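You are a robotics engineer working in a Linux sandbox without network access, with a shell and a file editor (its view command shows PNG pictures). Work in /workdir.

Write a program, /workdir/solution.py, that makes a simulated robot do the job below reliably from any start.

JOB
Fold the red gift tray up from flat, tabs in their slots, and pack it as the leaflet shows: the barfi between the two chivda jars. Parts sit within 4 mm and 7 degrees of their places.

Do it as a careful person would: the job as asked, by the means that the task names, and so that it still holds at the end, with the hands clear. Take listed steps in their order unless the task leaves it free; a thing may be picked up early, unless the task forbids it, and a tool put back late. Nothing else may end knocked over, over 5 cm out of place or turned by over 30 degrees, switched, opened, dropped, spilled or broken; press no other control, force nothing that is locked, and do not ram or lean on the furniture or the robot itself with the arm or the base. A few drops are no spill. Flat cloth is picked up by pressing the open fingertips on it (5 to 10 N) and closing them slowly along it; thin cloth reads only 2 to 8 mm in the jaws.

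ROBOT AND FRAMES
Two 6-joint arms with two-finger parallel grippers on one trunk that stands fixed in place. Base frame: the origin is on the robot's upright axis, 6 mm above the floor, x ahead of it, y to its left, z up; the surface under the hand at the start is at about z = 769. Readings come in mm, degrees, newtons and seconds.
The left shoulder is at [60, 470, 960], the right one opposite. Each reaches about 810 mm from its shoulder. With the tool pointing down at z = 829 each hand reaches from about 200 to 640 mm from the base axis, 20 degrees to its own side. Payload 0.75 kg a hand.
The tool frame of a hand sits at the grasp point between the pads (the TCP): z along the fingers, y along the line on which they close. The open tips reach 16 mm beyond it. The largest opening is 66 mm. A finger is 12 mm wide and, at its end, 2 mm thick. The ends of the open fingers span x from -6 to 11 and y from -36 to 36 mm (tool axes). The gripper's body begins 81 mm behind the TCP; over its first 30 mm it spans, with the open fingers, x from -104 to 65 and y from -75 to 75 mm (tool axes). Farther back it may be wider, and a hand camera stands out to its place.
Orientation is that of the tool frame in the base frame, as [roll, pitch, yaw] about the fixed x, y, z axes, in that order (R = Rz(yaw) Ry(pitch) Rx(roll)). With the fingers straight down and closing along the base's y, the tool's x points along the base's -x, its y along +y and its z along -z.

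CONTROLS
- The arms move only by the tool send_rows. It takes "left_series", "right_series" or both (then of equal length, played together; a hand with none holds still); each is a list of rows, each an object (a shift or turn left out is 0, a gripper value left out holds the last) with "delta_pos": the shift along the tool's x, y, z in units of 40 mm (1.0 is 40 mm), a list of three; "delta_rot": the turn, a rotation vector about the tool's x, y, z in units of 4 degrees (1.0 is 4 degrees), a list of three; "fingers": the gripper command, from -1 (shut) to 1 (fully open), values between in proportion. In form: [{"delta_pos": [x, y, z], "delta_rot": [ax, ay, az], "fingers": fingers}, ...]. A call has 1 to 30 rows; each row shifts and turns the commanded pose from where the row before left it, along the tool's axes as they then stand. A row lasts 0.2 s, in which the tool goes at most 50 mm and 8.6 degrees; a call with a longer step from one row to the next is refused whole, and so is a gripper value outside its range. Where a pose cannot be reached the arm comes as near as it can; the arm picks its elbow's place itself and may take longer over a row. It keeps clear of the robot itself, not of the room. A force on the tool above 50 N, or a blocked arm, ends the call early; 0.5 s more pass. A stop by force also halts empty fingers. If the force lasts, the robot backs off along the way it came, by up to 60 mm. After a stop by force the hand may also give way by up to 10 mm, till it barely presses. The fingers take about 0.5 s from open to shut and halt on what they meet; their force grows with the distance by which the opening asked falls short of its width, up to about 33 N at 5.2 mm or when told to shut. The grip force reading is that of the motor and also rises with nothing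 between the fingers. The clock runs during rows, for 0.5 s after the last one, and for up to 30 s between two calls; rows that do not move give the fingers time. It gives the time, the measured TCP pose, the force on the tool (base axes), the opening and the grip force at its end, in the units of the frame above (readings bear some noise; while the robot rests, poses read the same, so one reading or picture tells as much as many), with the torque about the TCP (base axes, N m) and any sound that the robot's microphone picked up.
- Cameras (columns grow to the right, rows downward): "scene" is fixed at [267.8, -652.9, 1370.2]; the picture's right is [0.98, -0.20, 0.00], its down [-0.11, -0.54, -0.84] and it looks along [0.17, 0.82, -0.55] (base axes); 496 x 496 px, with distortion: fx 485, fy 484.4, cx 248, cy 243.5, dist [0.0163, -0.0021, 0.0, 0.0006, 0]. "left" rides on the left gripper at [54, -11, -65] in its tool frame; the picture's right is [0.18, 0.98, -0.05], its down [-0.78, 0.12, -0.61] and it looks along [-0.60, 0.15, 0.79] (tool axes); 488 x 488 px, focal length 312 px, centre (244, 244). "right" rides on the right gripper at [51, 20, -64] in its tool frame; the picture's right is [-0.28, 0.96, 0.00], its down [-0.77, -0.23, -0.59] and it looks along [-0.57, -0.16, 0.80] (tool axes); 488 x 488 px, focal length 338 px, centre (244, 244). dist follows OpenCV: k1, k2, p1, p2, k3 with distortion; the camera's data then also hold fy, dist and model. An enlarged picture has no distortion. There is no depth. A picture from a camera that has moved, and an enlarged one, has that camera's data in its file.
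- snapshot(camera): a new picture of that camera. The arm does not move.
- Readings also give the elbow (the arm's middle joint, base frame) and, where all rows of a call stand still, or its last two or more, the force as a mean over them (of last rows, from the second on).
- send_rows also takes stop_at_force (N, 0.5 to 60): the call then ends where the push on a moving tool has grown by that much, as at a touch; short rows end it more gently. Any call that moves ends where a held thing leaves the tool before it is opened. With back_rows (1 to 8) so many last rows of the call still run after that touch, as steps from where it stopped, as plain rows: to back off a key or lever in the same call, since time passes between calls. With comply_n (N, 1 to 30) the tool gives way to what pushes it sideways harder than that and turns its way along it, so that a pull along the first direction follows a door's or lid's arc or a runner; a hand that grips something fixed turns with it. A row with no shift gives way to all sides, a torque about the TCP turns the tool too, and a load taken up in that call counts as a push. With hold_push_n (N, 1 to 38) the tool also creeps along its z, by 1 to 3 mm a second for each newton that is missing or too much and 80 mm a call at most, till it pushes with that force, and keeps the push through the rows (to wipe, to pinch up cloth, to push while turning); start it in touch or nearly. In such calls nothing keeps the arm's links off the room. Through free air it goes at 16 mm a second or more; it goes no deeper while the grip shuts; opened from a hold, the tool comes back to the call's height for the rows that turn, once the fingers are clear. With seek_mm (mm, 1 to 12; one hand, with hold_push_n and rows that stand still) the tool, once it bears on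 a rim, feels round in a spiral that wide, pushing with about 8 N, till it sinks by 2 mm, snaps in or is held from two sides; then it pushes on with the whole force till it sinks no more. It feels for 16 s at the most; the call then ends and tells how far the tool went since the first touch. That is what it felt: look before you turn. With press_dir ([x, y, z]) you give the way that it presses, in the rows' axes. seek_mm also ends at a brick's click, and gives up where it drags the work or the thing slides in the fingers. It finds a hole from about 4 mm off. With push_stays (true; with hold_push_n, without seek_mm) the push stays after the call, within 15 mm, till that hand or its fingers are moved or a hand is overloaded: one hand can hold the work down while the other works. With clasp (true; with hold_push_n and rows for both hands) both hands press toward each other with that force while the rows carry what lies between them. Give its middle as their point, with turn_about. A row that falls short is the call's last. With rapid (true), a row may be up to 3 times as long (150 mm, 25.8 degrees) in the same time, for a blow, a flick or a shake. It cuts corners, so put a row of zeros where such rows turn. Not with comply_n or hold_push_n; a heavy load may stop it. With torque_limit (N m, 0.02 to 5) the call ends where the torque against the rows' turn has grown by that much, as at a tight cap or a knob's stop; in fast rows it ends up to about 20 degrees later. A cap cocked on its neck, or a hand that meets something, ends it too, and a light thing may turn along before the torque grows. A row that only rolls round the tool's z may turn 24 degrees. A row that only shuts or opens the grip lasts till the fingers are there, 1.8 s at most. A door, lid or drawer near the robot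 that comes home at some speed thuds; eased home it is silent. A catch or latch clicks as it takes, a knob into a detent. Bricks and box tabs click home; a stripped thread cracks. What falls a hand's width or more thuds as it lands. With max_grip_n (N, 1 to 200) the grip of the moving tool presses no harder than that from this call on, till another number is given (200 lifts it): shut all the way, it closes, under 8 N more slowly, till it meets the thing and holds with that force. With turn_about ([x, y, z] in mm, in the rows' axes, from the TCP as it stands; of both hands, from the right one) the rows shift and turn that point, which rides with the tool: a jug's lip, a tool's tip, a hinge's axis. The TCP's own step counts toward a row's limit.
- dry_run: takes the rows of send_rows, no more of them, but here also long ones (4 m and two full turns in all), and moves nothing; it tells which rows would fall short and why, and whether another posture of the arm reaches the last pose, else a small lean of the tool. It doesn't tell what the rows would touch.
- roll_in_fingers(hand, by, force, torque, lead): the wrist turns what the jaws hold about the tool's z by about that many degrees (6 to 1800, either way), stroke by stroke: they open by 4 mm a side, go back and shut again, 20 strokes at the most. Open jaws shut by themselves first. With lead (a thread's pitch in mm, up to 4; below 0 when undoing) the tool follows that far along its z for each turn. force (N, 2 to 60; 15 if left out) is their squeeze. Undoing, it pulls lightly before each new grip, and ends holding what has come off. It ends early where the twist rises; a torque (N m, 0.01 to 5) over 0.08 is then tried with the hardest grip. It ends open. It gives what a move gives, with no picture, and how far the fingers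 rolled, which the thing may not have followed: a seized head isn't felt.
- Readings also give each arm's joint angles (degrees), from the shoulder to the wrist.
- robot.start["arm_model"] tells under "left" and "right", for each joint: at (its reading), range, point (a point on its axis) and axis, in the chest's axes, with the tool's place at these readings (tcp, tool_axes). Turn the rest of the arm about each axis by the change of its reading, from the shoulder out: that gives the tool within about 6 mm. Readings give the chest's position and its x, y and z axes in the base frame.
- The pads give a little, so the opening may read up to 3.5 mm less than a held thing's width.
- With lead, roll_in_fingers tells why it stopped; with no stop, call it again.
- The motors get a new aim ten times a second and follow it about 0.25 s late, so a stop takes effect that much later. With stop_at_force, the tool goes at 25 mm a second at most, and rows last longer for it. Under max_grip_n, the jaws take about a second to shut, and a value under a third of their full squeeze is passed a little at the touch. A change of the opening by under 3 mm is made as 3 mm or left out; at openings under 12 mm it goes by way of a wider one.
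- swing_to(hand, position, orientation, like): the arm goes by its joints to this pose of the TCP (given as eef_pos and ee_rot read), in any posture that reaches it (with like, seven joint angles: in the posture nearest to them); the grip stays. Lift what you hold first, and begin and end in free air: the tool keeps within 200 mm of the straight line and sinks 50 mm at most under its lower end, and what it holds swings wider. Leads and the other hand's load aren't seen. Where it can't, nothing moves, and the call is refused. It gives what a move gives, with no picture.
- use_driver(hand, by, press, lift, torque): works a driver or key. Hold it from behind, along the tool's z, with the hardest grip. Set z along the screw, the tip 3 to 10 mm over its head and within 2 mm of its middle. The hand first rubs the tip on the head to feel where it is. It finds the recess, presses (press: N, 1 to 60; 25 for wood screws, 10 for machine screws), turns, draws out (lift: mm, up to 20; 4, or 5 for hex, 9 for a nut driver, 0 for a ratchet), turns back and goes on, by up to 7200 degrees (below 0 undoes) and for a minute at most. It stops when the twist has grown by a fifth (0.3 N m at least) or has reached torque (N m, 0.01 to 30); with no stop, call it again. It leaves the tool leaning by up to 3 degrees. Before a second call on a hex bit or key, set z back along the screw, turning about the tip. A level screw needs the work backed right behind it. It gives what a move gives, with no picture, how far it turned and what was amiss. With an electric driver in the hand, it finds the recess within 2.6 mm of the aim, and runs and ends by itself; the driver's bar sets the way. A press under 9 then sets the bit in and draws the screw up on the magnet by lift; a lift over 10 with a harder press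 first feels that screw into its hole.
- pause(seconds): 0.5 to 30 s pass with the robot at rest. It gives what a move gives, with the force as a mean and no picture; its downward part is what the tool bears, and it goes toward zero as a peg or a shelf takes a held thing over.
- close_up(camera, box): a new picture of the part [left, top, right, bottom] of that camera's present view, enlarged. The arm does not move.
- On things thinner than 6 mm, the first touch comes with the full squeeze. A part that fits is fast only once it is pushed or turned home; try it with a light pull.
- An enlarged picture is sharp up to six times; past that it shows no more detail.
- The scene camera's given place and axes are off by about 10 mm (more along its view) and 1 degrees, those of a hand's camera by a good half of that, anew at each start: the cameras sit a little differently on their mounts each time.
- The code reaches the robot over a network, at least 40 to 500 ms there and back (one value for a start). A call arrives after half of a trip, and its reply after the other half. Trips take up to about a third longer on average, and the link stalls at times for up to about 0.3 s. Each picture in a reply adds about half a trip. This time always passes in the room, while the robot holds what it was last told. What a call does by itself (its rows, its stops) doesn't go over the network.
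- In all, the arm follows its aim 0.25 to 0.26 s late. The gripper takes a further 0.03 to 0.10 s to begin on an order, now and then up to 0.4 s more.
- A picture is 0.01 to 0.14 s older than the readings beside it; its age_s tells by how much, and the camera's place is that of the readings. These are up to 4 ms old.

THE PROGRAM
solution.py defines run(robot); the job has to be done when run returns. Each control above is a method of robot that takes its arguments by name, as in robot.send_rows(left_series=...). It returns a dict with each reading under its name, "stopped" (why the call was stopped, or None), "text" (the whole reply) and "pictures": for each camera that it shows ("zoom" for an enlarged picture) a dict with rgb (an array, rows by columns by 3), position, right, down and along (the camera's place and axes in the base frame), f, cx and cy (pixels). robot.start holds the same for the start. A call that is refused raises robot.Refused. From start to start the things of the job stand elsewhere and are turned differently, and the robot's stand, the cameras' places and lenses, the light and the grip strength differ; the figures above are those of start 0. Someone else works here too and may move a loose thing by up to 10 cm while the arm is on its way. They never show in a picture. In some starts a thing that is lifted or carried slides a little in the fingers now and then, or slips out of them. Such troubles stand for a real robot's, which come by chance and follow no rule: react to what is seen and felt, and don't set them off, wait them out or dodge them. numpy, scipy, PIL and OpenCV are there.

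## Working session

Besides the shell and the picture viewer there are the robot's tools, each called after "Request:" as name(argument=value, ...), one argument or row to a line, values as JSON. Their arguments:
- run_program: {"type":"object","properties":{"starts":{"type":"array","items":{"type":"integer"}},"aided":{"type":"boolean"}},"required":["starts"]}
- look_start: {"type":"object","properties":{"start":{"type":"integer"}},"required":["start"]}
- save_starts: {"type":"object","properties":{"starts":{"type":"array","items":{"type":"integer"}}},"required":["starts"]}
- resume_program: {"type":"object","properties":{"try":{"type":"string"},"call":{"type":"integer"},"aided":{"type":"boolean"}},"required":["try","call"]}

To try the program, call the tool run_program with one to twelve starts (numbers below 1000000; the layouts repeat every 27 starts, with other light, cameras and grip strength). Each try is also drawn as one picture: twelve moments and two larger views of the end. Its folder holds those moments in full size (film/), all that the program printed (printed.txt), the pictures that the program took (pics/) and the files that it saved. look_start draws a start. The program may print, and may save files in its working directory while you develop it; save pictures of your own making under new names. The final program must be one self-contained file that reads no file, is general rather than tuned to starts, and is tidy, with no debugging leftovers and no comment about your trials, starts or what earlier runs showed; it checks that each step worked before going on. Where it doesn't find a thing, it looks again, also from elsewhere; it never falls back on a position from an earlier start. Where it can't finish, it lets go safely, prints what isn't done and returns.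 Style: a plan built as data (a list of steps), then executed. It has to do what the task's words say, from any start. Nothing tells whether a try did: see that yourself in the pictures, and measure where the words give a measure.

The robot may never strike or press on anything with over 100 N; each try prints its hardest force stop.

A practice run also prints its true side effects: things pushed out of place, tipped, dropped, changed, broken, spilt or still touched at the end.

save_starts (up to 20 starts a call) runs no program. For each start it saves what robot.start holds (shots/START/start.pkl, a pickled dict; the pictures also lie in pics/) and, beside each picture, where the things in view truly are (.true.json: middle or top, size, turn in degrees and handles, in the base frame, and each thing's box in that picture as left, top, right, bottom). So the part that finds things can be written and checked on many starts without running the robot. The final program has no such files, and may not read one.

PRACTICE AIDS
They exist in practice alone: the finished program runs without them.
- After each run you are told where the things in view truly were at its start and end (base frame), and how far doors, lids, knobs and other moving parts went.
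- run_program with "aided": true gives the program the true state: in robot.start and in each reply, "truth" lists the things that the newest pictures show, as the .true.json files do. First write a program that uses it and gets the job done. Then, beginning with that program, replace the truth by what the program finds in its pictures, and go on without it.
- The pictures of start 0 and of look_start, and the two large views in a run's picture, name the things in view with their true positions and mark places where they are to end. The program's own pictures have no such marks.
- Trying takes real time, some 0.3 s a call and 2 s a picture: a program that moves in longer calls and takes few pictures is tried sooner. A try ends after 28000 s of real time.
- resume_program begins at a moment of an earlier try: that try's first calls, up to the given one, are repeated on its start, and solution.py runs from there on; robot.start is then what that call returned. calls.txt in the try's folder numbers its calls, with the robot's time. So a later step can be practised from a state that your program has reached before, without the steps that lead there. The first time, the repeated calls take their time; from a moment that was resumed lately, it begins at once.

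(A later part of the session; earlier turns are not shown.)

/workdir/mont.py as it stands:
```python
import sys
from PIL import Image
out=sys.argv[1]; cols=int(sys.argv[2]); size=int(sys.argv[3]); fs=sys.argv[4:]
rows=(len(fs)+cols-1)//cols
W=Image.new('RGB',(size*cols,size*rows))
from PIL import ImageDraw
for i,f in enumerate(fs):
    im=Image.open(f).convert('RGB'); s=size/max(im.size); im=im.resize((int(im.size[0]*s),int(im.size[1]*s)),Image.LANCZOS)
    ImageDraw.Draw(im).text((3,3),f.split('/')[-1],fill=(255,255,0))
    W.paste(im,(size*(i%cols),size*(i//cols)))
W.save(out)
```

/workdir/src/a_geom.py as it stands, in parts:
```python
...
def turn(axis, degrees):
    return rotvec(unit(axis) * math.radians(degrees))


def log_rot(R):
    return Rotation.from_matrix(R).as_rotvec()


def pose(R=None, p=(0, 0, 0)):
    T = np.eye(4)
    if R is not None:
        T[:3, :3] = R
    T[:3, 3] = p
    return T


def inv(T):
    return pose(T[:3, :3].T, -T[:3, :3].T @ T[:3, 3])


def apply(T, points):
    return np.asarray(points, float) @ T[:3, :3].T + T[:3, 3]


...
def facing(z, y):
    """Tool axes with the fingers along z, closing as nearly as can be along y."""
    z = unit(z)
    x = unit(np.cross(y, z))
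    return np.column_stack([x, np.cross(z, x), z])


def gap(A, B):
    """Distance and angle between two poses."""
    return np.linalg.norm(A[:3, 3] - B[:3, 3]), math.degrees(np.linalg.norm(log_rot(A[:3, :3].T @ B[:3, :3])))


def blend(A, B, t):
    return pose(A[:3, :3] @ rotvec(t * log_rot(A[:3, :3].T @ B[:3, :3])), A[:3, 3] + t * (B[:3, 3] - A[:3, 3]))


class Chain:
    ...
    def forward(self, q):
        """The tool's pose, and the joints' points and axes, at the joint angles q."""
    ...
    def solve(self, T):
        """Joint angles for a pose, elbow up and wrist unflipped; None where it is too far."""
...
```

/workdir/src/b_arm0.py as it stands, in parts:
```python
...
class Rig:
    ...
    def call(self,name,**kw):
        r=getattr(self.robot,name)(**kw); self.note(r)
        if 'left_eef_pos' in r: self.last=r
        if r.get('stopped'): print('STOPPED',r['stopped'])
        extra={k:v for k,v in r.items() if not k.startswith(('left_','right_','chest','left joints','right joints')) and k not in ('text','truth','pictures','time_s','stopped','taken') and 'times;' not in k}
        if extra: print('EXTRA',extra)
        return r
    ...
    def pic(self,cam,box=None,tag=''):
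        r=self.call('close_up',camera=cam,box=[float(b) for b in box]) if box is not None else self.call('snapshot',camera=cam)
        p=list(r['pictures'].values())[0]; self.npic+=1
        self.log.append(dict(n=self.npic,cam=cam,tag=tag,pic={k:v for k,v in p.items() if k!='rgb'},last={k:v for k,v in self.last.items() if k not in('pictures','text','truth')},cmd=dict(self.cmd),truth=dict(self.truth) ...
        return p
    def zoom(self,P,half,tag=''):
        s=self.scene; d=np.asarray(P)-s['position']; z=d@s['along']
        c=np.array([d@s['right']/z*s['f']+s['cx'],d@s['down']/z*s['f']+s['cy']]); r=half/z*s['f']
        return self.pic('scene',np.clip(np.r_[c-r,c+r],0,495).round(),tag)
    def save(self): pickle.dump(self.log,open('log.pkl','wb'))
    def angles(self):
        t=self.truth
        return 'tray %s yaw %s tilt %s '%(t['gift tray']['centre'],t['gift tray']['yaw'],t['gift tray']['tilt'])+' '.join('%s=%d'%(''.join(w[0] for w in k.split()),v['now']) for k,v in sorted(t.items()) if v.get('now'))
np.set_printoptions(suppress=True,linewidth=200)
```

```bash
cd /workdir && cat > src/b_arm1.py <<'E'
GIVE=np.array([0.7,0.18,0.2,2.0,0.8,5.0])
def loads(ch,q):
    T,P,A=ch.forward(q)
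    tq=np.zeros(6)
    for p,m,last in (((P[1]+P[2])/2,.8,2),((P[2]+P[4])/2,.95,3),(apply(T,[-15,0,-120]),.85,6)):
        tq[:last]+=m*9.81e-3*(np.cross(p-P,-Z)*A).sum(1)[:last]
    return tq, np.cross(A,T[:3,3]-P)/1000
class Arm:
    def __init__(s,g,h,off):
        s.g=g; s.h=h; s.ch=g.chain[h]; s.off=np.array(off,float); s.way=np.zeros(6); s.force=np.zeros(3); s.width=g.last[h+'_grip_width']
        s.k=np.array([[0,.08,.3,0],[.14,0,.25,.065],[.15,0,.55,0],[1.3,0,.25,0],[0,0,.3,0],[5,0,.45,0]])
        s.aim=s.now()
    def now(s): return s.ch.forward(s.g.q(s.h)+s.off)[0]
    def order(s,q,force):
        tq,J=loads(s.ch,q)
        lag=s.k[:,0]*tq+s.k[:,1]-s.way*(s.k[:,2]+s.k[:,3]*np.abs(tq))
        return s.ch.forward(q-s.off-lag+GIVE*(J@force))[0]
    def swing(s,T):
        q=s.ch.solve(T); s.way=np.sign(q-s.g.q(s.h)-s.off); s.force=np.zeros(3); s.g.swing(s.h,s.order(q,s.force)); s.aim=T
    def rows(s,path,step=25,rstep=6,wait=0):
        rows=[]
        for wp in path:
            if isinstance(wp,np.ndarray): wp=(wp,)
            B=wp[0]; w=wp[1] if len(wp)>1 and wp[1] is not None else s.width; F=np.array(wp[2],float) if len(wp)>2 else np.zeros(3)
            A=s.aim; d,a=gap(A,B); n=max(1,math.ceil(max(d/step,a/rstep))); q0=s.ch.solve(A)
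            for i in range(1,n+1):
                q=s.ch.solve(blend(A,B,i/n))
                if q is None or np.any(q<s.ch.range[:,0]) or np.any(q>s.ch.range[:,1]): print('UNREACH',q)
                s.way=np.clip(s.way+(q-q0)/0.15,-1,1); q0=q
                Q=s.order(q,s.force+(F-s.force)*i/n); P=s.g.cmd[s.h]; dd,aa=gap(P,Q); m=max(1,math.ceil(max(dd/48,aa/8.3))); L=P
                for k in range(1,m+1):
                    N=blend(P,Q,k/m); D=inv(L)@N; L=N
                    rows.append({'delta_pos':(D[:3,3]/40).tolist(),'delta_rot':(np.degrees(log_rot(D[:3,:3]))/4).tolist(),'fingers':float(np.clip((s.width+(w-s.width)*i/n)/33-1,-1,1))})
                s.g.cmd[s.h]=Q
            s.aim=B; s.force=F; s.width=w
        return rows+[{} for _ in range(wait)]
    def go(s,*path,step=25,rstep=6,wait=0,**kw):
        rows=s.rows(path,step,rstep,wait)
        for i in range(0,len(rows),30): r=s.g.call('send_rows',**{s.h+'_series':rows[i:i+30]},**kw)
        return r
    def show(s,W,tag=''):
        N=inv(W)@s.now(); A=inv(W)@s.aim; w=s.g.last[s.h+'_grip_width']
        print(tag,'t%.0f'%s.g.last['time_s'],'tips',apply(N,[3,-w/2,16]).round(1),apply(N,[3,w/2,16]).round(1),'err',(N[:3,3]-A[:3,3]).round(1),'F',(W[:3,:3].T@s.g.last[s.h+'_force']).round(),'w',w,s.g.last[s.h+'_finger_force'],'|',s.g.angles())
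def at_tip(R,tip,side=0,w=0): return pose(R,np.asarray(tip,float)-R@[3,side*w/2,16])
OFF11=[1.22,.27,-.17,-3.31,.47,-1.8]
W11=pose(turn(Z,-92.55),[405.8,152.6,751.7])@inv(pose(turn(Z,.17),[1.05,2.2,.45]))
E
cat > exp/e2.py <<'E'
def run(robot):
    g=Rig(robot); g.scene=robot.start['pictures']['scene']; W=W11
    L=Arm(g,'left',OFF11)
    g.swing('right',pose(facing(-Z,Y),[330,-350,1050]))
    R0=facing(-Z,Y)
    for s in (-1,1):
        def P(al,tip,w,F=0): return (W@at_tip(turn(X,s*al)@R0,[-40,s*tip[0],tip[1]],s,w),w,[0,0,-F])
        L.go(P(-6,(137,100),66)) if s==1 else L.swing(P(-6,(137,80),66)[0])
        L.go(P(-6,(137,10),66),step=12); L.show(W,'hover')
        for z,F in ((3,0),(0,0),(0,3),(0,7)):
            L.go(P(-6,(137,z),66,F),step=4); L.show(W,f'down {z} {F}')
        g.pic('left')
        L.go(P(-6,(130,0),66,3),step=2); L.show(W,'slide')
        L.go(P(-2.6,(131,0),63,8),step=2); L.show(W,'level')
        g.zoom(apply(W,[-40,s*90,20]),150)
        for al,w in ((0,60),(4,57),(10,57),(20,57),(30,57),(40,57),(50,57)):
            a=math.radians(al+2.6)
            L.go(P(al,(69+63*math.cos(a),63*math.sin(a)),w,8),step=2,rstep=2); L.show(W,f'al {al}')
            if al in (4,30): g.pic('left'); g.zoom(apply(W,[-40,s*90,20]),150)
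        L.go((L.aim,66),wait=2); L.show(W,'open')
        L.go(pose(None,[0,0,80])@L.aim); L.show(W,'up'); g.pic('scene')
        g.call('pause',seconds=10); L.show(W,'10s')
    g.save(); print('.'*2500)
E
cat > mk.sh <<'E'
cd /workdir; cat src/a_geom.py src/model.py src/b_arm0.py src/b_arm1.py exp/$1.py > solution.py
E
sed -i "s/print('.'\*2500)/print(' '*2500)/" exp/e2.py; sh mk.sh e2
```

```text
(no output)
```

Request:
run_program(
  starts=[11],
  aided=true,
)

```text
start 11: the program ran to its end; ended at 76 s after 51 calls; force stops 0; side effects: none; picture: runs/006_start11/film.png
truly, at the start (base frame, mm): gift tray middle [406.0, 153.0, 753.0], turned -93.0 degrees; barfi pack middle [543.0, -216.0, 777.0], turned -152.0 degrees; chivda jar middle [364.0, -210.0, 787.0], turned 124.0 degrees; chivda jar middle [440.0, -227.0, 787.0], turned -78.0 degrees; snack board middle [441.0, -240.0, 757.0], turned -86.0 degrees; gift tray front wall middle [305.0, 157.0, 753.0], turned to 0.0 degrees (shut 90.0, open 0.0); gift tray right front ear middle [301.0, 21.0, 753.0], turned to 0.0 degrees (shut 90.0, open 0.0); gift tray right outer wall middle [400.0, 13.0, 753.0], turned to 0.0 degrees (shut 90.0, open 0.0); gift tray right inner wall middle [397.0, -56.0, 753.0], turned to 0.0 degrees (shut 90.0, open 0.0); gift tray right wall top middle [398.0, -22.0, 753.0], turned to 0.0 degrees (shut 90.0, open 0.0); gift tray left front ear middle [313.0, 293.0, 753.0], turned to 0.0 degrees (shut 90.0, open 0.0); gift tray back wall middle [506.0, 148.0, 753.0], turned to 0.0 degrees (shut 90.0, open 0.0); gift tray right back ear middle [499.0, 12.0, 753.0], turned to 0.0 degrees (shut 90.0, open 0.0); gift tray left outer wall middle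 [412.0, 292.0, 753.0], turned to 0.0 degrees (shut 90.0, open 0.0); gift tray left wall top middle [414.0, 327.0, 753.0], turned to 0.0 degrees (shut 90.0, open 0.0); gift tray left inner wall middle [415.0, 362.0, 753.0], turned to 0.0 degrees (shut 90.0, open 0.0)
truly, at the end (base frame, mm): gift tray middle [404.0, 151.0, 753.0], turned -91.0 degrees; barfi pack middle [543.0, -216.0, 777.0], turned -152.0 degrees; chivda jar middle [364.0, -210.0, 787.0], turned 124.0 degrees; chivda jar middle [440.0, -227.0, 787.0], turned -78.0 degrees; gift tray back wall middle [504.0, 149.0, 753.0], turned to 0.0 degrees (shut 90.0, open 0.0); gift tray left back ear middle [505.0, 285.0, 753.0], turned to 0.0 degrees (shut 90.0, open 0.0); gift tray left outer wall middle [406.0, 291.0, 753.0], turned to 0.0 degrees (shut 90.0, open 0.0); gift tray left wall top middle [407.0, 325.0, 753.0], turned to -0.0 degrees (shut 90.0, open 0.0); gift tray right back ear middle [501.0, 13.0, 753.0], turned to 0.0 degrees (shut 90.0, open 0.0); gift tray front wall middle [303.0, 152.0, 753.0], turned to 0.0 degrees (shut 90.0, open 0.0); gift tray left inner wall middle [407.0, 360.0, 753.0], turned to -0.0 degrees (shut 90.0, open 0.0); gift tray right outer wall middle [401.0, 11.0, 753.0], turned to 0.0 degrees (shut 90.0, open 0.0); gift tray left front ear middle [307.0, 288.0, 753.0], turned to 0.0 degrees (shut 90.0, open 0.0); gift tray leaflet middle [731.0, 91.0, 883.0], turned -91.0 degrees; gift tray right front ear middle [302.0, 16.0, 753.0], turned to 0.0 degrees (shut 90.0, open 0.0); gift tray right inner wall middle [400.0, -59.0, 753.0], turned to -0.0 degrees (shut 90.0, open 0.0)
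truly, parts that move: gift tray front wall turns from 90 (shut) to 0 (open) degrees: 0 at the start, 0 to 0 on the way, 0 at the end; gift tray right front ear turns from 90 (shut) to 0 (open) degrees: 0 at the start, 0 to 0 on the way, 0 at the end; gift tray right outer wall turns from 90 (shut) to 0 (open) degrees: 0 at the start, 0 to 0.1 on the way, 0 at the end; gift tray right inner wall turns from 90 (shut) to 0 (open) degrees: 0 at the start, 0 to 0 on the way, -0 at the end; gift tray right wall top turns from 90 (shut) to 0 (open) degrees: 0 at the start, 0 to 0 on the way, -0 at the end; gift tray left front ear turns from 90 (shut) to 0 (open) degrees: 0 at the start, 0 to 0 on the way, 0 at the end; gift tray back wall turns from 90 (shut) to 0 (open) degrees: 0 at the start, 0 to 11.2 on the way, 0 at the end; gift tray right back ear turns from 90 (shut) to 0 (open) degrees: 0 at the start, 0 to 0 on the way, 0 at the end
```

```bash
cd /workdir && cat > last.sh <<'E'
cd /workdir; D=$(ls -d runs/* | tail -1); echo $D; sed 's/  */ /g' $D/printed.txt; rm -f pics/m1.png; python3 mont.py pics/m1.png ${1:-4} ${2:-400} $(ls $D/pics/*.png | grep -v /000)
E
sh last.sh
```

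```text
runs/006_start11
hover t5 tips [ -40. -137.3 8.7] [-40.1 -71.7 15.5] err [-0.2 -0.3 -1.4] F [2. 0. 4.] w 66.0 0.1 | tray [406.0, 153.0, 753.0] yaw -93.0 tilt 0 
down 3 0 t6 tips [ -41.8 -136.9 1.4] [-41.8 -71.2 8.2] err [-1.7 0.1 -1.7] F [1. 0. 4.] w 66.0 0.0 | tray [406.0, 153.0, 753.0] yaw -93.0 tilt 0 
down 0 0 t7 tips [ -41.8 -136.9 0.7] [-41.8 -71.3 7.6] err [-1.7 0.1 0.7] F [-2. -1. 8.] w 66.0 0.1 | tray [406.0, 153.0, 753.0] yaw -93.0 tilt 0 
down 0 3 t8 tips [ -41.5 -136.7 0.7] [-41.6 -71.1 7.8] err [-1.6 0.2 0.8] F [ 1. 1. 14.] w 66.0 0.1 | tray [406.0, 153.0, 753.0] yaw -93.0 tilt 0 
down 0 7 t9 tips [ -42.7 -136.9 0.2] [-42.9 -71.7 7. ] err [-2.7 -0.1 0.1] F [-3. -3. 13.] w 65.6 0.1 | tray [406.0, 153.0, 753.0] yaw -93.0 tilt 0 
slide t11 tips [ -42.3 -136.7 0.4] [-41.7 -71. 6.2] err [-1.7 -6.4 -0.2] F [-10. -14. 17.] w 66.0 0.1 | tray [406.0, 153.0, 753.0] yaw -93.0 tilt 0 
level t12 tips [ -39.9 -132.6 0.4] [-39.9 -70.1 3. ] err [ 0.2 -1.8 0.3] F [-4. -7. 13.] w 62.6 0.1 | tray [409.0, 152.0, 753.0] yaw -92.0 tilt 0 
al 0 t14 tips [ -39.4 -130.1 3. ] [-39.3 -70.3 3.2] err [0.7 1.7 0.3] F [-3. -3. 9.] w 59.8 0.3 | tray [409.0, 151.0, 753.0] yaw -92.0 tilt 0 
al 4 t15 tips [ -39.4 -128.4 7. ] [-39.3 -71.7 3.5] err [0.5 3. 0. ] F [-3. -3. 8.] w 56.8 0.4 | tray [408.0, 151.0, 753.0] yaw -92.0 tilt 0 
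al 10 t17 tips [ -39.8 -128.1 12.6] [-39.6 -72.1 3. ] err [ 0.3 2.3 -1. ] F [-3. -4. 8.] w 56.8 0.1 | tray [408.0, 151.0, 753.0] yaw -92.0 tilt 0 
al 20 t19 tips [ -39.7 -124.6 22.8] [-39.4 -71.4 3.9] err [ 0.3 2.2 -1.1] F [-2. -4. 7.] w 56.5 0.0 | tray [408.0, 151.0, 753.0] yaw -92.0 tilt 0 
al 30 t21 tips [ -39.8 -120.5 31.3] [-39.4 -71.6 3.6] err [ 0.4 1.2 -2.2] F [-2. -6. 8.] w 56.3 0.1 | tray [408.0, 151.0, 753.0] yaw -92.0 tilt 0 
al 40 t23 tips [ -39.5 -115.2 39.9] [-39.2 -72. 4. ] err [ 0.7 -0.1 -2.3] F [-4. -9. 7.] w 56.2 0.1 | tray [408.0, 151.0, 753.0] yaw -92.0 tilt 0 
al 50 t25 tips [ -39.7 -107. 46.5] [-39.1 -70.6 4.1] err [ 0.7 -0. -2.8] F [-4. -8. 9.] w 55.9 0.0 | tray [408.0, 151.0, 753.0] yaw -92.0 tilt 0 
open t26 tips [ -38.9 -109.5 54.7] [-38.1 -67.6 4.3] err [1.4 0.4 1.3] F [-2. -5. 5.] w 65.6 0.0 | tray [410.0, 150.0, 753.0] yaw -92.0 tilt 0 low=0 row=0
up t28 tips [ -37.8 -109.1 133.5] [-37.7 -66.8 82.9] err [2.1 1.1 0. ] F [ 1. 1. -5.] w 65.9 0.2 | tray [410.0, 150.0, 753.0] yaw -92.0 tilt 0 low=0 row=0
10s t39 tips [ -37.5 -108.5 135. ] [-37.2 -66. 84.7] err [2.5 1.7 1.8] F [ 4. 5. -4.] w 65.9 0.0 | tray [410.0, 150.0, 753.0] yaw -92.0 tilt 0 low=0 row=0
hover t43 tips [-40.8 71.1 15.3] [-40.6 136.6 8.5] err [-0.7 -0.3 -1.5] F [2. 1. 3.] w 65.9 0.0 | tray [410.0, 150.0, 753.0] yaw -92.0 tilt 0 low=0 row=0
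down 3 0 t44 tips [-41.2 70.7 6.8] [-40.8 136.2 -0.1] err [-1. -0.7 -3.1] F [-1. -4. 3.] w 65.9 0.0 | tray [410.0, 150.0, 753.0] yaw -92.0 tilt 0 low=0 row=0
down 0 0 t45 tips [-40.8 71.4 6.7] [-40.5 136.8 -0.1] err [-0.6 -0.1 -0.2] F [0. 1. 4.] w 65.8 0.1 | tray [410.0, 150.0, 753.0] yaw -92.0 tilt 0 low=0 row=0
down 0 3 t46 tips [-41.3 71.5 6.2] [-41.2 136.9 -0.6] err [-1.3 -0. -0.6] F [-0. -1. 8.] w 65.8 0.2 | tray [410.0, 150.0, 753.0] yaw -92.0 tilt 0 low=0 row=0
down 0 7 t47 tips [-41.2 72.1 6.1] [-41. 137. -0.6] err [-1.1 0.3 -0.7] F [ 3. 4. 10.] w 65.3 0.1 | tray [410.0, 150.0, 753.0] yaw -92.0 tilt 0 low=0 row=0
slide t49 tips [-41.8 66.8 7. ] [-42.1 132.5 0.4] err [-2. 2.4 0.3] F [ 6. 13. -3.] w 66.0 0.5 | tray [407.0, 150.0, 753.0] yaw -91.0 tilt 0 low=0 row=0
level t50 tips [-41.6 68.3 2.9] [-41.9 131.1 0.2] err [-1.7 0.2 0.1] F [ 5. 10. 2.] w 62.9 0.0 | tray [405.0, 150.0, 753.0] yaw -91.0 tilt 0 low=0 row=0
al 0 t52 tips [-42. 69.3 2.1] [-42.2 130.7 1.6] err [-2. -1.8 -1. ] F [5. 9. 2.] w 61.4 4.9 | tray [406.0, 150.0, 753.0] yaw -91.0 tilt 0 bw=1 row=0
al 4 t53 tips [-41.8 71.3 3.2] [-41.9 130.1 6.8] err [-1.8 -2.3 -0.2] F [4. 7. 4.] w 58.9 5.1 | tray [405.0, 150.0, 753.0] yaw -91.0 tilt 0 bw=6 row=0
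al 10 t55 tips [-41.4 71.7 3.9] [-41.7 129.8 13.5] err [-1.6 -1.5 -0.1] F [3. 8. 4.] w 58.9 4.9 | tray [406.0, 150.0, 753.0] yaw -91.0 tilt 0 bw=11
al 20 t56 tips [-41.8 72.4 3.6] [-42.5 126.2 22.5] err [-2.2 -0.9 -1.4] F [4. 8. 2.] w 57.1 0.0 | tray [406.0, 150.0, 753.0] yaw -91.0 tilt 0 
al 30 t58 tips [-41.6 71.4 4.4] [-42.6 121. 32.5] err [-2.1 -1. -1.2] F [5. 7. 0.] w 57.0 0.1 | tray [405.0, 150.0, 753.0] yaw -91.0 tilt 0 
al 40 t60 tips [-41.6 70. 3.8] [-43. 114. 39.9] err [-2.3 -1.4 -2.3] F [ 3. 6. -0.] w 56.9 0.1 | tray [405.0, 150.0, 753.0] yaw -91.0 tilt 0 
al 50 t62 tips [-41.5 69.7 4.4] [-42.5 106.1 47.4] err [-2. -1. -2.2] F [ 1. 1. 11.] w 56.3 0.0 | tray [404.0, 150.0, 753.0] yaw -91.0 tilt 0 
open t64 tips [-40.9 68.8 4.5] [-41.4 110.5 55.1] err [-1.1 0.7 1.5] F [0. 1. 7.] w 65.6 0.0 | tray [405.0, 150.0, 753.0] yaw -91.0 tilt 0 
up t65 tips [-39.1 68.5 84.2] [-39.4 110.7 134.8] err [0.6 0.6 1.3] F [-0. -1. -5.] w 66.0 0.0 | tray [404.0, 151.0, 753.0] yaw -91.0 tilt 0 
10s t76 tips [-39.2 68.2 83.9] [-39.7 110.6 134.5] err [0.5 0.4 1. ] F [-1. 1. -7.] w 66.0 0.0 | tray [404.0, 151.0, 753.0] yaw -91.0 tilt 0 
 
```

```bash
cd /workdir && cat > exp/e3.py <<'E'
def run(robot):
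    g=Rig(robot); g.scene=robot.start['pictures']['scene']; W=W11
    L=Arm(g,'left',OFF11)
    g.swing('right',pose(facing(-Z,Y),[330,-350,1050]))
    R0=facing(-Z,Y); s=1
    def P(al,tip,w,F=0,wc=None): return (W@at_tip(turn(X,s*al)@R0,[-20,s*tip[0],tip[1]],s,w),w if wc is None else wc,[0,0,-F])
    L.swing(P(-3,(137,80),66)[0]); g.pic('scene')
    for N,F,als in ((7,12,(5,10,15,20,25,30)),(12,20,(45,)),(7,12,(55,))):
        t=g.truth['gift tray']; W=pose(turn(Z,t['yaw']),[*t['centre'][:2],751.7])@inv(pose(turn(Z,.17),[1.05,2.2,.45]))
        L.go(P(-3,(134,12),66),step=12,max_grip_n=N); L.go(P(-3,(134,0),66),P(-3,(134,0),66,F),step=3); L.show(W,'down')
        L.go(P(-3,(132,0),62,F,0),wait=5); L.show(W,'shut')
        a0=-3
        for al in als:
            L.go(*[P(b,(69+63*math.cos(math.radians(b+3)),63*math.sin(math.radians(b+3))),62,F,0) for b in np.linspace(a0,al,int((al-a0)/3)+2)[1:]]); L.show(W,f'al {al}'); a0=al
        g.pic('left'); g.pic('scene')
        L.go((L.aim,66),wait=2); L.show(W,'open')
        L.go(pose(None,[30,0,20])@L.aim,pose(None,[30,0,70])@L.aim); L.show(W,'up')
    g.save(); print(' '*2500)
E
sh mk.sh e3
```

```text
(no output)
```

Request:
run_program(
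  starts=[11],
  aided=true,
)

```text
start 11: the program ran to its end; ended at 61 s after 32 calls; force stops 0; side effects: none; picture: runs/007_start11/film.png
truly, at the start (base frame, mm): gift tray middle [406.0, 153.0, 753.0], turned -93.0 degrees; barfi pack middle [543.0, -216.0, 777.0], turned -152.0 degrees; chivda jar middle [364.0, -210.0, 787.0], turned 124.0 degrees; chivda jar middle [440.0, -227.0, 787.0], turned -78.0 degrees; snack board middle [441.0, -240.0, 757.0], turned -86.0 degrees; gift tray front wall middle [305.0, 157.0, 753.0], turned to 0.0 degrees (shut 90.0, open 0.0); gift tray right front ear middle [301.0, 21.0, 753.0], turned to 0.0 degrees (shut 90.0, open 0.0); gift tray right outer wall middle [400.0, 13.0, 753.0], turned to 0.0 degrees (shut 90.0, open 0.0); gift tray right inner wall middle [397.0, -56.0, 753.0], turned to 0.0 degrees (shut 90.0, open 0.0); gift tray right wall top middle [398.0, -22.0, 753.0], turned to 0.0 degrees (shut 90.0, open 0.0); gift tray left front ear middle [313.0, 293.0, 753.0], turned to 0.0 degrees (shut 90.0, open 0.0); gift tray back wall middle [506.0, 148.0, 753.0], turned to 0.0 degrees (shut 90.0, open 0.0); gift tray right back ear middle [499.0, 12.0, 753.0], turned to 0.0 degrees (shut 90.0, open 0.0); gift tray left outer wall middle [412.0, 292.0, 753.0], turned to 0.0 degrees (shut 90.0, open 0.0); gift tray left wall top middle [414.0, 327.0, 753.0], turned to 0.0 degrees (shut 90.0, open 0.0); gift tray left inner wall middle [415.0, 362.0, 753.0], turned to 0.0 degrees (shut 90.0, open 0.0)
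truly, at the end (base frame, mm): gift tray middle [437.0, 155.0, 753.0], turned -88.0 degrees; barfi pack middle [543.0, -216.0, 777.0], turned -152.0 degrees; chivda jar middle [364.0, -210.0, 787.0], turned 124.0 degrees; chivda jar middle [440.0, -227.0, 787.0], turned -78.0 degrees; gift tray back wall middle [530.0, 158.0, 774.0], turned to 39.6 degrees (shut 90.0, open 0.0); gift tray left back ear middle [525.0, 294.0, 773.0], turned to -0.0 degrees (shut 90.0, open 0.0); gift tray right back ear middle [533.0, 22.0, 773.0], turned to -0.0 degrees (shut 90.0, open 0.0); gift tray left outer wall middle [432.0, 295.0, 753.0], turned to 0.0 degrees (shut 90.0, open 0.0); gift tray leaflet middle [731.0, 91.0, 883.0], turned -91.0 degrees; gift tray right outer wall middle [441.0, 15.0, 753.0], turned to 0.1 degrees (shut 90.0, open 0.0); gift tray left wall top middle [431.0, 330.0, 753.0], turned to -0.1 degrees (shut 90.0, open 0.0); gift tray front wall middle [336.0, 152.0, 753.0], turned to 0.0 degrees (shut 90.0, open 0.0); gift tray right wall top middle [442.0, -20.0, 753.0], turned to -0.1 degrees (shut 90.0, open 0.0); gift tray left inner wall middle [430.0, 364.0, 753.0], turned to -0.0 degrees (shut 90.0, open 0.0); gift tray left front ear middle [333.0, 288.0, 753.0], turned to 0.0 degrees (shut 90.0, open 0.0); gift tray right inner wall middle [443.0, -54.0, 753.0], turned to -0.0 degrees (shut 90.0, open 0.0)
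truly, parts that move: gift tray front wall turns from 90 (shut) to 0 (open) degrees: 0 at the start, -0.1 to 0.3 on the way, 0 at the end; gift tray right front ear turns from 90 (shut) to 0 (open) degrees: 0 at the start, 0 to 0.1 on the way, 0.1 at the end; gift tray right outer wall turns from 90 (shut) to 0 (open) degrees: 0 at the start, 0 to 0.1 on the way, 0.1 at the end; gift tray right inner wall turns from 90 (shut) to 0 (open) degrees: 0 at the start, 0 to 0 on the way, -0 at the end; gift tray right wall top turns from 90 (shut) to 0 (open) degrees: 0 at the start, -0.1 to 0 on the way, -0.1 at the end; gift tray left front ear turns from 90 (shut) to 0 (open) degrees: 0 at the start, 0 to 0 on the way, 0 at the end; gift tray back wall turns from 90 (shut) to 0 (open) degrees: 0 at the start, 0 to 80.4 on the way, 39.6 at the end; gift tray right back ear turns from 90 (shut) to 0 (open) degrees: 0 at the start, 0 to 0 on the way, -0 at the end
```

```bash
cd /workdir && sh last.sh 3 400
```

```text
runs/007_start11
down t7 tips [-21.1 69.7 3. ] [-21.6 135.1 -0.1] err [-1.5 1.3 -0.3] F [ 3. 4. 15.] w 65.5 0.0 | tray [406.0, 153.0, 753.0] yaw -93.0 tilt 0 
shut t14 tips [-21.3 72.7 2.8] [-21.6 133.2 0. ] err [-1.6 1.8 -0.2] F [ 1. 3. 13.] w 60.5 5.8 | tray [408.0, 152.0, 753.0] yaw -93.0 tilt 0 
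al 5 t16 tips [-21.9 70.2 2.9] [-22.5 129.4 7.8] err [-2.3 -0.6 -0.7] F [ 5. 10. 5.] w 59.4 6.1 | tray [405.0, 153.0, 753.0] yaw -92.0 tilt 0 bw=7
al 10 t17 tips [-22.3 70.4 3.5] [-23.1 128.9 13.1] err [-2.8 0. -0.4] F [ 4. 10. 4.] w 59.3 5.3 | tray [405.0, 153.0, 753.0] yaw -92.0 tilt 0 bw=11
al 15 t18 tips [-22.2 69.3 3.9] [-23. 126.7 18.6] err [-2.7 -0.7 -0.1] F [3. 8. 5.] w 59.2 4.6 | tray [404.0, 153.0, 753.0] yaw -92.0 tilt 0 bw=16
al 20 t19 tips [-22.2 69.3 4.2] [-23.1 125. 24.2] err [-2.6 -0.6 0.2] F [2. 6. 8.] w 59.2 5.4 | tray [404.0, 153.0, 753.0] yaw -92.0 tilt 0 bw=21
al 25 t20 tips [-22.4 68.1 4.2] [-23.6 122. 28.6] err [-3. -1.3 0. ] F [3. 8. 5.] w 59.2 5.4 | tray [404.0, 153.0, 753.0] yaw -92.0 tilt 0 bw=26
al 30 t21 tips [-22.3 67.8 4.3] [-23.7 119.3 33.6] err [-3. -1.3 0.2] F [2. 7. 6.] w 59.2 5.6 | tray [403.0, 153.0, 753.0] yaw -92.0 tilt 0 bw=31
open t23 tips [-21.9 65.9 3.5] [-23. 122.9 36.4] err [-2.5 -0.6 1.2] F [-0. 1. -1.] w 65.8 0.0 | tray [403.0, 153.0, 753.0] yaw -92.0 tilt 0 bw=10 row=0
up t25 tips [-21.8 98.1 71.8] [-22.3 155.3 104.7] err [-0.4 1.8 -0.6] F [ 1. -2. -6.] w 66.0 0.0 | tray [403.0, 153.0, 753.0] yaw -92.0 tilt 0 bw=10 row=0
down t28 tips [-18.5 69.6 2.5] [-18.4 135.4 -0.6] err [ 1.4 1.4 -0.7] F [ 1. -0. 18.] w 65.8 0.0 | tray [403.0, 153.0, 753.0] yaw -92.0 tilt 0 bw=10 row=0
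shut t35 tips [-18.7 73.8 2.2] [-18.4 133.1 -0.4] err [ 1.3 2.3 -0.7] F [ 5. 8. 17.] w 59.4 9.5 | tray [407.0, 153.0, 753.0] yaw -92.0 tilt 0 bw=10 low=0
al 45 t39 tips [-21.7 68. 6. ] [-23.4 108.4 45.4] err [-2.5 -0.8 1. ] F [-1. -1. 22.] w 56.5 9.7 | tray [401.0, 154.0, 753.0] yaw -89.0 tilt 0 bw=58 low=0
open t41 tips [-21.6 66.3 3.9] [-22.3 112.5 50.5] err [-1.9 0.1 2.2] F [-3. -3. 6.] w 65.6 0.1 | tray [402.0, 154.0, 753.0] yaw -90.0 tilt 0 bw=26 fw=0 low=0 row=0
up t42 tips [-21.4 98. 71.1] [-21.7 144.7 117.8] err [-0.4 2.1 -0.4] F [-1. 0. -6.] w 66.0 0.0 | tray [434.0, 154.0, 822.0] yaw -90.0 tilt 1 bw=26 fw=0 low=0
down t47 tips [-17.7 69.8 3.2] [-17.9 135.5 0.1] err [ 2. 1.5 -0. ] F [ 3. 4. 12.] w 65.8 0.0 | tray [434.0, 154.0, 753.0] yaw -89.0 tilt 0 bw=25 fw=0 low=0 lwt=0 row=0 rwt=0
shut t53 tips [-19. 74. 2.7] [-19.1 127.2 -0.2] err [ 0.8 -0.4 -0.4] F [ 2. 1. 16.] w 53.3 4.9 | tray [437.0, 154.0, 754.0] yaw -89.0 tilt 0 bw=22 fw=0 low=0 lwt=0 row=0 rwt=0
al 55 t58 tips [-21. 68.1 4.2] [-22.7 98.7 46.5] err [-1.8 -1. -2.4] F [-0. -1. 16.] w 52.2 7.0 | tray [434.0, 156.0, 753.0] yaw -88.0 tilt 0 bw=80 lwt=0 rfe=0 row=0 rwt=0
open t60 tips [-19.7 67.6 4.2] [-20.6 104.7 57.9] err [-0.1 1.6 3. ] F [-2. -0. 6.] w 65.3 0.1 | tray [435.0, 156.0, 753.0] yaw -88.0 tilt 0 bw=39 lwt=0 rfe=0 row=0 rwt=0
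up t61 tips [-19.2 93.1 69.7] [-19.2 131.5 123.4] err [ 0.8 -2.2 -1.4] F [ 5. 5. -6.] w 66.0 0.0 | tray [437.0, 155.0, 753.0] yaw -88.0 tilt 0 bw=39 lwt=0 rfe=0 row=0 rwt=0
 
```

View /workdir/pics/m1.png

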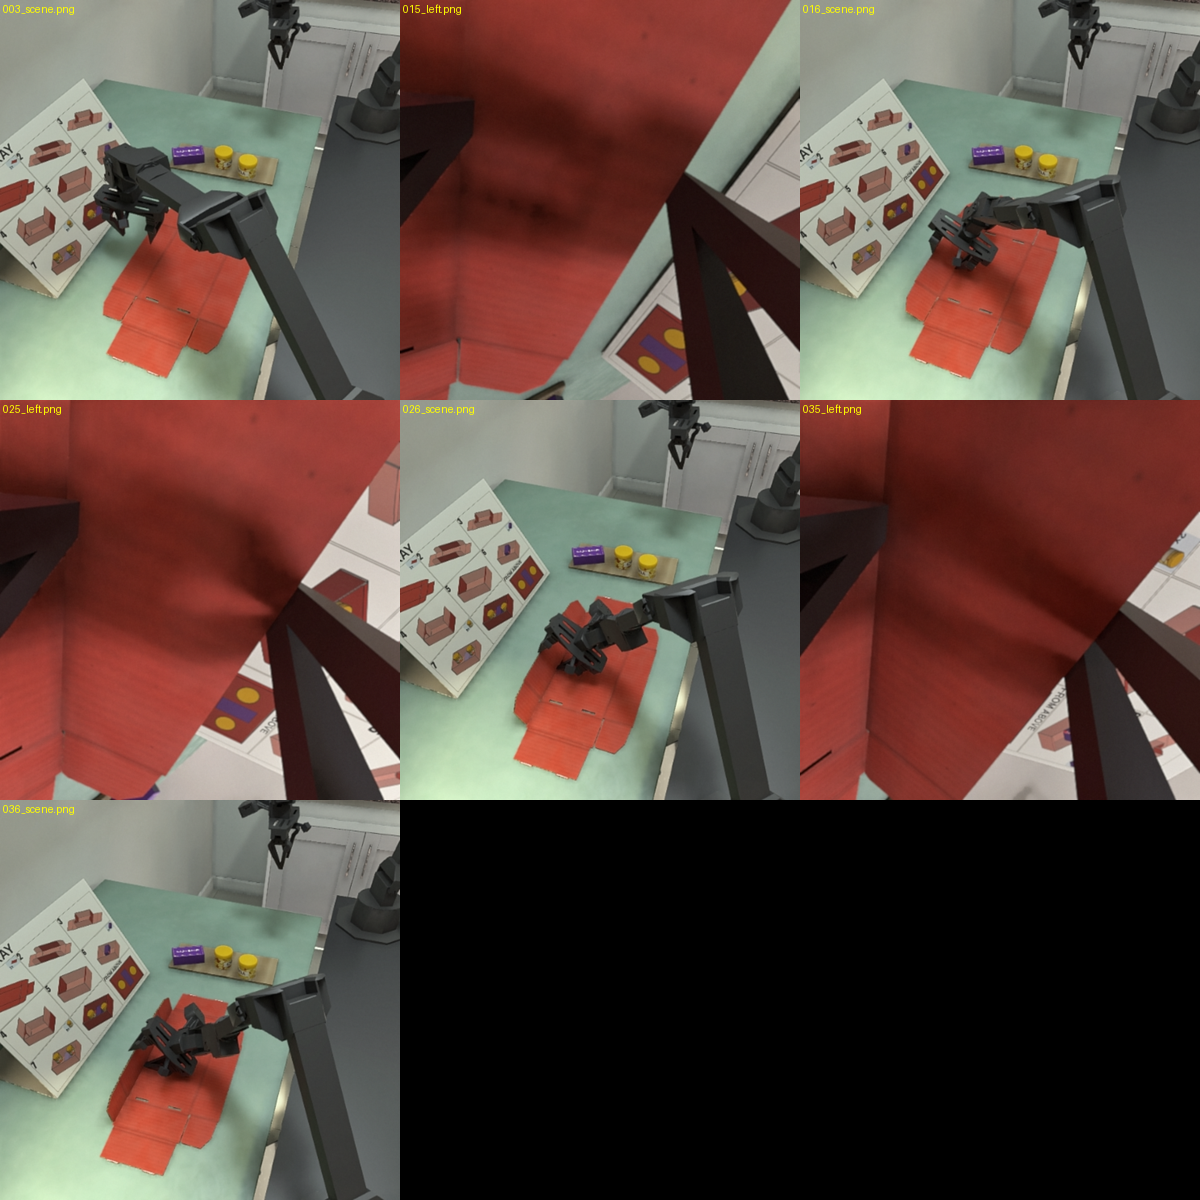

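```bash
cd /workdir && cat >> src/b_arm1.py <<'E'
def frame(g):
    t=g.truth['gift tray']; return pose(turn(Z,t['yaw']),[*t['centre'][:2],751.7])@inv(pose(turn(Z,.17),[1.05,2.2,.45]))
def cs(a): return np.array([math.cos(math.radians(a)),math.sin(math.radians(a))])
def span(a,b,d): return np.linspace(a,b,int(abs(b-a)/d)+2)[1:]
E
sed -i "s/if v.get('now'))/if abs(v.get('now',0))>=1)/; s/'tray %s yaw %s tilt %s '%(t\['gift tray'\]\['centre'\],/'%s y%d t%d '%(np.array(t['gift tray']['centre'],int),/" src/b_arm0.py
cat > exp/e4.py <<'E'
def run(robot):
    g=Rig(robot); g.scene=robot.start['pictures']['scene']; W=W11
    L=Arm(g,'left',OFF11)
    g.swing('right',pose(facing(-Z,Y),[330,-350,1050]))
    R0=facing(-Z,Y); s=-1
    def P(al,tip,w,F=0,wc=None,side=1): return (W@at_tip(turn(X,s*al)@R0,[-20,s*tip[0],tip[1]],s*side,w),w if wc is None else wc,[0,0,-F])
    L.swing(P(-3,(137,80),66)[0])
    F=12; H=np.array([69,0])
    L.go(P(-3,(136,12),66),step=12,max_grip_n=8); L.go(P(-3,(136,0),66),P(-3,(136,0),66,F),step=3); L.show(W,'down')
    L.go(P(-3,(134,0),62,F,0),wait=5); L.show(W,'shut')
    L.go(*[P(b,H+63*cs(b+3),62,F,0) for b in span(-3,55,3)]); L.show(W,'55')
    L.go((L.aim,66),wait=2); L.show(W,'open')
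    L.go(P(55,H+63*cs(58)+[-40,30],66)); L.show(W,'out'); W=frame(g)
    L.go(P(30,(69,100),66,side=0),P(-45,H+85*cs(35),40,side=0),P(-45,H+40*cs(32),30,side=0),step=15); L.show(W,'in')
    L.go(P(-45,H+35*cs(42),0,side=0),wait=5,max_grip_n=15); L.show(W,'shut'); a0=-45
    for al in (0,15,25,35,45,55,62):
        L.go(*[P(b,H+[0,1.5]+35*cs(b+87),0,1,side=0) for b in span(a0,al,4)]); L.show(W,al); a0=al
    g.pic('scene'); g.pic('left')
    L.go((L.aim,20),wait=2); L.show(W,'open')
    L.go(P(55,H+45*cs(130),30,side=0),P(45,H+90*cs(120),30,side=0),step=8); L.show(W,'out')
    g.pic('scene'); g.call('pause',seconds=30); L.show(W,'30s')
    g.save(); print(' '*2500)
E
sh mk.sh e4
```

```text
(no output)
```

Request:
run_program(
  starts=[11],
  aided=true,
)

```text
start 11: the program ran to its end; ended at 73 s after 23 calls; force stops 0; side effects: none; picture: runs/008_start11/film.png
truly, at the start (base frame, mm): gift tray middle [406.0, 153.0, 753.0], turned -93.0 degrees; barfi pack middle [543.0, -216.0, 777.0], turned -152.0 degrees; chivda jar middle [364.0, -210.0, 787.0], turned 124.0 degrees; chivda jar middle [440.0, -227.0, 787.0], turned -78.0 degrees; snack board middle [441.0, -240.0, 757.0], turned -86.0 degrees; gift tray front wall middle [305.0, 157.0, 753.0], turned to 0.0 degrees (shut 90.0, open 0.0); gift tray right front ear middle [301.0, 21.0, 753.0], turned to 0.0 degrees (shut 90.0, open 0.0); gift tray right outer wall middle [400.0, 13.0, 753.0], turned to 0.0 degrees (shut 90.0, open 0.0); gift tray right inner wall middle [397.0, -56.0, 753.0], turned to 0.0 degrees (shut 90.0, open 0.0); gift tray right wall top middle [398.0, -22.0, 753.0], turned to 0.0 degrees (shut 90.0, open 0.0); gift tray left front ear middle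 [313.0, 293.0, 753.0], turned to 0.0 degrees (shut 90.0, open 0.0); gift tray back wall middle [506.0, 148.0, 753.0], turned to 0.0 degrees (shut 90.0, open 0.0); gift tray right back ear middle [499.0, 12.0, 753.0], turned to 0.0 degrees (shut 90.0, open 0.0); gift tray left outer wall middle [412.0, 292.0, 753.0], turned to 0.0 degrees (shut 90.0, open 0.0); gift tray left wall top middle [414.0, 327.0, 753.0], turned to 0.0 degrees (shut 90.0, open 0.0); gift tray left inner wall middle [415.0, 362.0, 753.0], turned to 0.0 degrees (shut 90.0, open 0.0)
truly, at the end (base frame, mm): gift tray middle [411.0, 146.0, 753.0], turned -94.0 degrees; barfi pack middle [543.0, -216.0, 777.0], turned -152.0 degrees; chivda jar middle [364.0, -210.0, 787.0], turned 124.0 degrees; chivda jar middle [440.0, -227.0, 787.0], turned -78.0 degrees; gift tray front wall middle [313.0, 152.0, 766.0], turned to 24.0 degrees (shut 90.0, open 0.0); gift tray left front ear middle [323.0, 288.0, 766.0], turned to 0.0 degrees (shut 90.0, open 0.0); gift tray left outer wall middle [420.0, 286.0, 753.0], turned to 0.0 degrees (shut 90.0, open 0.0); gift tray back wall middle [512.0, 140.0, 753.0], turned to 0.0 degrees (shut 90.0, open 0.0); gift tray right front ear middle [306.0, 16.0, 766.0], turned to 0.0 degrees (shut 90.0, open 0.0); gift tray left wall top middle [422.0, 321.0, 753.0], turned to 0.0 degrees (shut 90.0, open 0.0); gift tray left back ear middle [519.0, 276.0, 753.0], turned to 0.0 degrees (shut 90.0, open 0.0); gift tray left inner wall middle [424.0, 355.0, 753.0], turned to 0.0 degrees (shut 90.0, open 0.0); gift tray right inner wall middle [398.0, -63.0, 753.0], turned to 0.0 degrees (shut 90.0, open 0.0); snack board middle [441.0, -240.0, 757.0], turned -86.0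 degrees; gift tray leaflet middle [731.0, 91.0, 883.0], turned -91.0 degrees
truly, parts that move: gift tray front wall turns from 90 (shut) to 0 (open) degrees: 0 at the start, 0 to 56.1 on the way, 24 at the end; gift tray right front ear turns from 90 (shut) to 0 (open) degrees: 0 at the start, 0 to 0 on the way, 0 at the end; gift tray right outer wall turns from 90 (shut) to 0 (open) degrees: 0 at the start, 0 to 0 on the way, 0 at the end; gift tray right inner wall turns from 90 (shut) to 0 (open) degrees: 0 at the start, 0 to 0 on the way, 0 at the end; gift tray right wall top turns from 90 (shut) to 0 (open) degrees: 0 at the start, 0 to 0 on the way, 0 at the end; gift tray left front ear turns from 90 (shut) to 0 (open) degrees: 0 at the start, 0 to 0 on the way, 0 at the end; gift tray back wall turns from 90 (shut) to 0 (open) degrees: 0 at the start, 0 to 0 on the way, 0 at the end; gift tray right back ear turns from 90 (shut) to 0 (open) degrees: 0 at the start, 0 to 0 on the way, 0 at the end
```

```bash
cd /workdir && sh last.sh 3 400
```

```text
runs/008_start11
down t7 tips [ -21. -136.5 0.4] [-21.7 -70.6 3.9] err [-1.4 -0.4 0.4] F [ 2. 2. 18.] w 66.0 0.1 | [406 153 753] y-93 t0 
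shut t14 tips [ -22. -135.7 -0.2] [-22.5 -77.5 2.5] err [-2.2 -3.5 -0.5] F [-0. -3. 18.] w 58.3 5.1 | [403 152 753] y-93 t0 
55 t18 tips [ -18.1 -100.1 52.5] [-17.8 -67.5 7.7] err [2.1 0.6 2.3] F [ -5. -10. 19.] w 55.4 6.2 | [409 147 753] y-93 t0 fw=56
open t20 tips [ -18.3 -102.6 58. ] [-18. -65.5 4.6] err [1.7 0.6 3.2] F [ -6. -10. 6.] w 65.0 0.1 | [409 147 753] y-93 t0 fw=24
out t21 tips [-18.8 -60.5 81.7] [-18.6 -22.8 28.1] err [ 1.2 1.8 -1.5] F [ -7. -13. 3.] w 65.5 0.2 | [411 146 753] y-94 t0 fw=24
EXTRA {'left hand out of reach, approached as far as the arm can': "row 17 (row 17: the arm would meet the robot's body; short by 6.0 mm and 4.0 degrees)"}
in t25 tips [ -20.5 -145. 40.7] [ -20.8 -110.4 64.8] err [ -0.5 -22.6 33.4] F [0. 1. 4.] w 42.1 0.0 | [411 146 753] y-94 t0 fw=24
shut t27 tips [ -22.4 -125.6 51.6] [ -22.3 -121.9 54.1] err [ -2.2 -26.6 31.2] F [-1. -1. -3.] w 4.4 0.0 | [411 146 753] y-94 t0 fw=24
0 t30 tips [-23.4 -99.2 58.6] [-23.4 -99.2 58.6] err [ -3.1 -25.5 21.9] F [-4. -6. 1.] w 0.0 16.7 | [411 146 753] y-94 t0 fw=24
15 t31 tips [-22.5 -89.2 57.1] [-22.5 -89.2 57.1] err [ -2.3 -24.8 20.3] F [-5. -8. 3.] w 0.0 16.6 | [411 146 753] y-94 t0 fw=24
25 t33 tips [-21.1 -84.3 54.4] [-21.1 -84.3 54.4] err [ -1. -25.9 18.9] F [-5. -9. 2.] w 0.0 16.6 | [411 146 753] y-94 t0 fw=24
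35 t34 tips [-21.1 -79.8 51.1] [-21.1 -79.8 51.1] err [ -0.9 -27.2 18.1] F [-5. -9. 3.] w 0.0 16.7 | [411 146 753] y-94 t0 fw=24
45 t35 tips [-21.5 -74.9 46.9] [-21.5 -74.9 46.9] err [ -1.3 -27.6 17.2] F [ -5. -11. 3.] w 0.0 16.5 | [411 146 753] y-94 t0 fw=24
55 t36 tips [-20.4 -72.9 41.1] [-20.4 -72.9 41.1] err [ -0.2 -30.1 15.5] F [ -8. -13. 5.] w 0.0 17.4 | [411 146 753] y-94 t0 fw=24
UNREACH [ 32.6434739 73.32622359 36.90291819 28.47583938 121.50711596 -58.35208847]
UNREACH [ 32.28886649 78.8143131 28.18559566 31.59173271 127.40525352 -55.43179116]
EXTRA {'left hand out of reach, approached as far as the arm can': 'row 2 (row 2: joint 2, 5 at its end (1 is at the shoulder); short by 5.0 mm and 4.0 degrees)'}
62 t38 tips [-22. -72.8 40.6] [-22. -72.8 40.6] err [ -1.9 -33. 19.4] F [ -6. -14. 5.] w 0.0 17.1 | [411 146 753] y-94 t0 fw=24
UNREACH [ 32.28886649 78.8143131 28.18559566 31.59173271 127.40525352 -55.43179116]
open t39 tips [-22. -75.8 49.3] [-22. -68.6 30.6] err [ -2. -32.4 18.7] F [1. 2. 1.] w 20.0 0.0 | [411 146 753] y-94 t0 fw=24
UNREACH [ 32.50276385 74.55370331 34.47251277 29.46264898 123.61188053 -57.40223346]
UNREACH [ 32.73306225 70.96876921 39.38827579 27.80504674 120.35965489 -58.70107868]
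out t42 tips [-20.6 -60.1 107. ] [-20.6 -41.7 83.4] err [ -0.6 -25.6 15.8] F [ 2. 6. -4.] w 29.9 0.1 | [411 146 753] y-94 t0 fw=24
30s t73 tips [-20.4 -59.8 107.2] [-20.4 -41.3 83.7] err [ -0.4 -25.3 16.1] F [ 2. 7. -5.] w 29.9 0.1 | [411 146 753] y-94 t0 fw=24
 
```

```bash
cd /workdir && cat > exp/e5.py <<'E'
def run(robot):
    g=Rig(robot); g.pic('scene'); W=frame(g)
    L=Arm(g,'left',OFF11)
    R0=facing(-Z,Y); s=1
    def P(al,tip,w,F=0,wc=None,side=0): return (W@at_tip(turn(X,s*al)@R0,[-80,s*tip[0],tip[1]],s*side,w),w if wc is None else wc,[0,0,-F])
    H=np.array([69,0])
    L.swing(P(0,(100,110),40)[0])
    L.go(P(-15,H+63*cs(40)+[10,15],40),P(-15,H+63*cs(40)+[0,-14],40),P(-15,H+63*cs(40)+[-22,-14],40),step=8); L.show(W,'in')
    L.go(P(-15,H+40*cs(68),0),wait=5,max_grip_n=15,step=4); L.show(W,'shut'); a0=-15; g.pic('left')
    for al in (0,15,25,35,45,55,62):
        L.go(*[P(b,H+[0,1.5]+40*cs(b+85),0,1,side=0) for b in span(a0,al,4)]); L.show(W,al); a0=al
    g.pic('scene'); g.pic('left')
    L.go((L.aim,20),wait=2); L.show(W,'open')
    L.go(P(50,H+50*cs(125),30,side=0),P(45,H+90*cs(120),30,side=0),step=8); L.show(W,'out')
    g.pic('scene'); g.call('pause',seconds=30); L.show(W,'30s')
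    g.save(); print(' '*2500)
E
sh mk.sh e5
```

```text
(no output)
```

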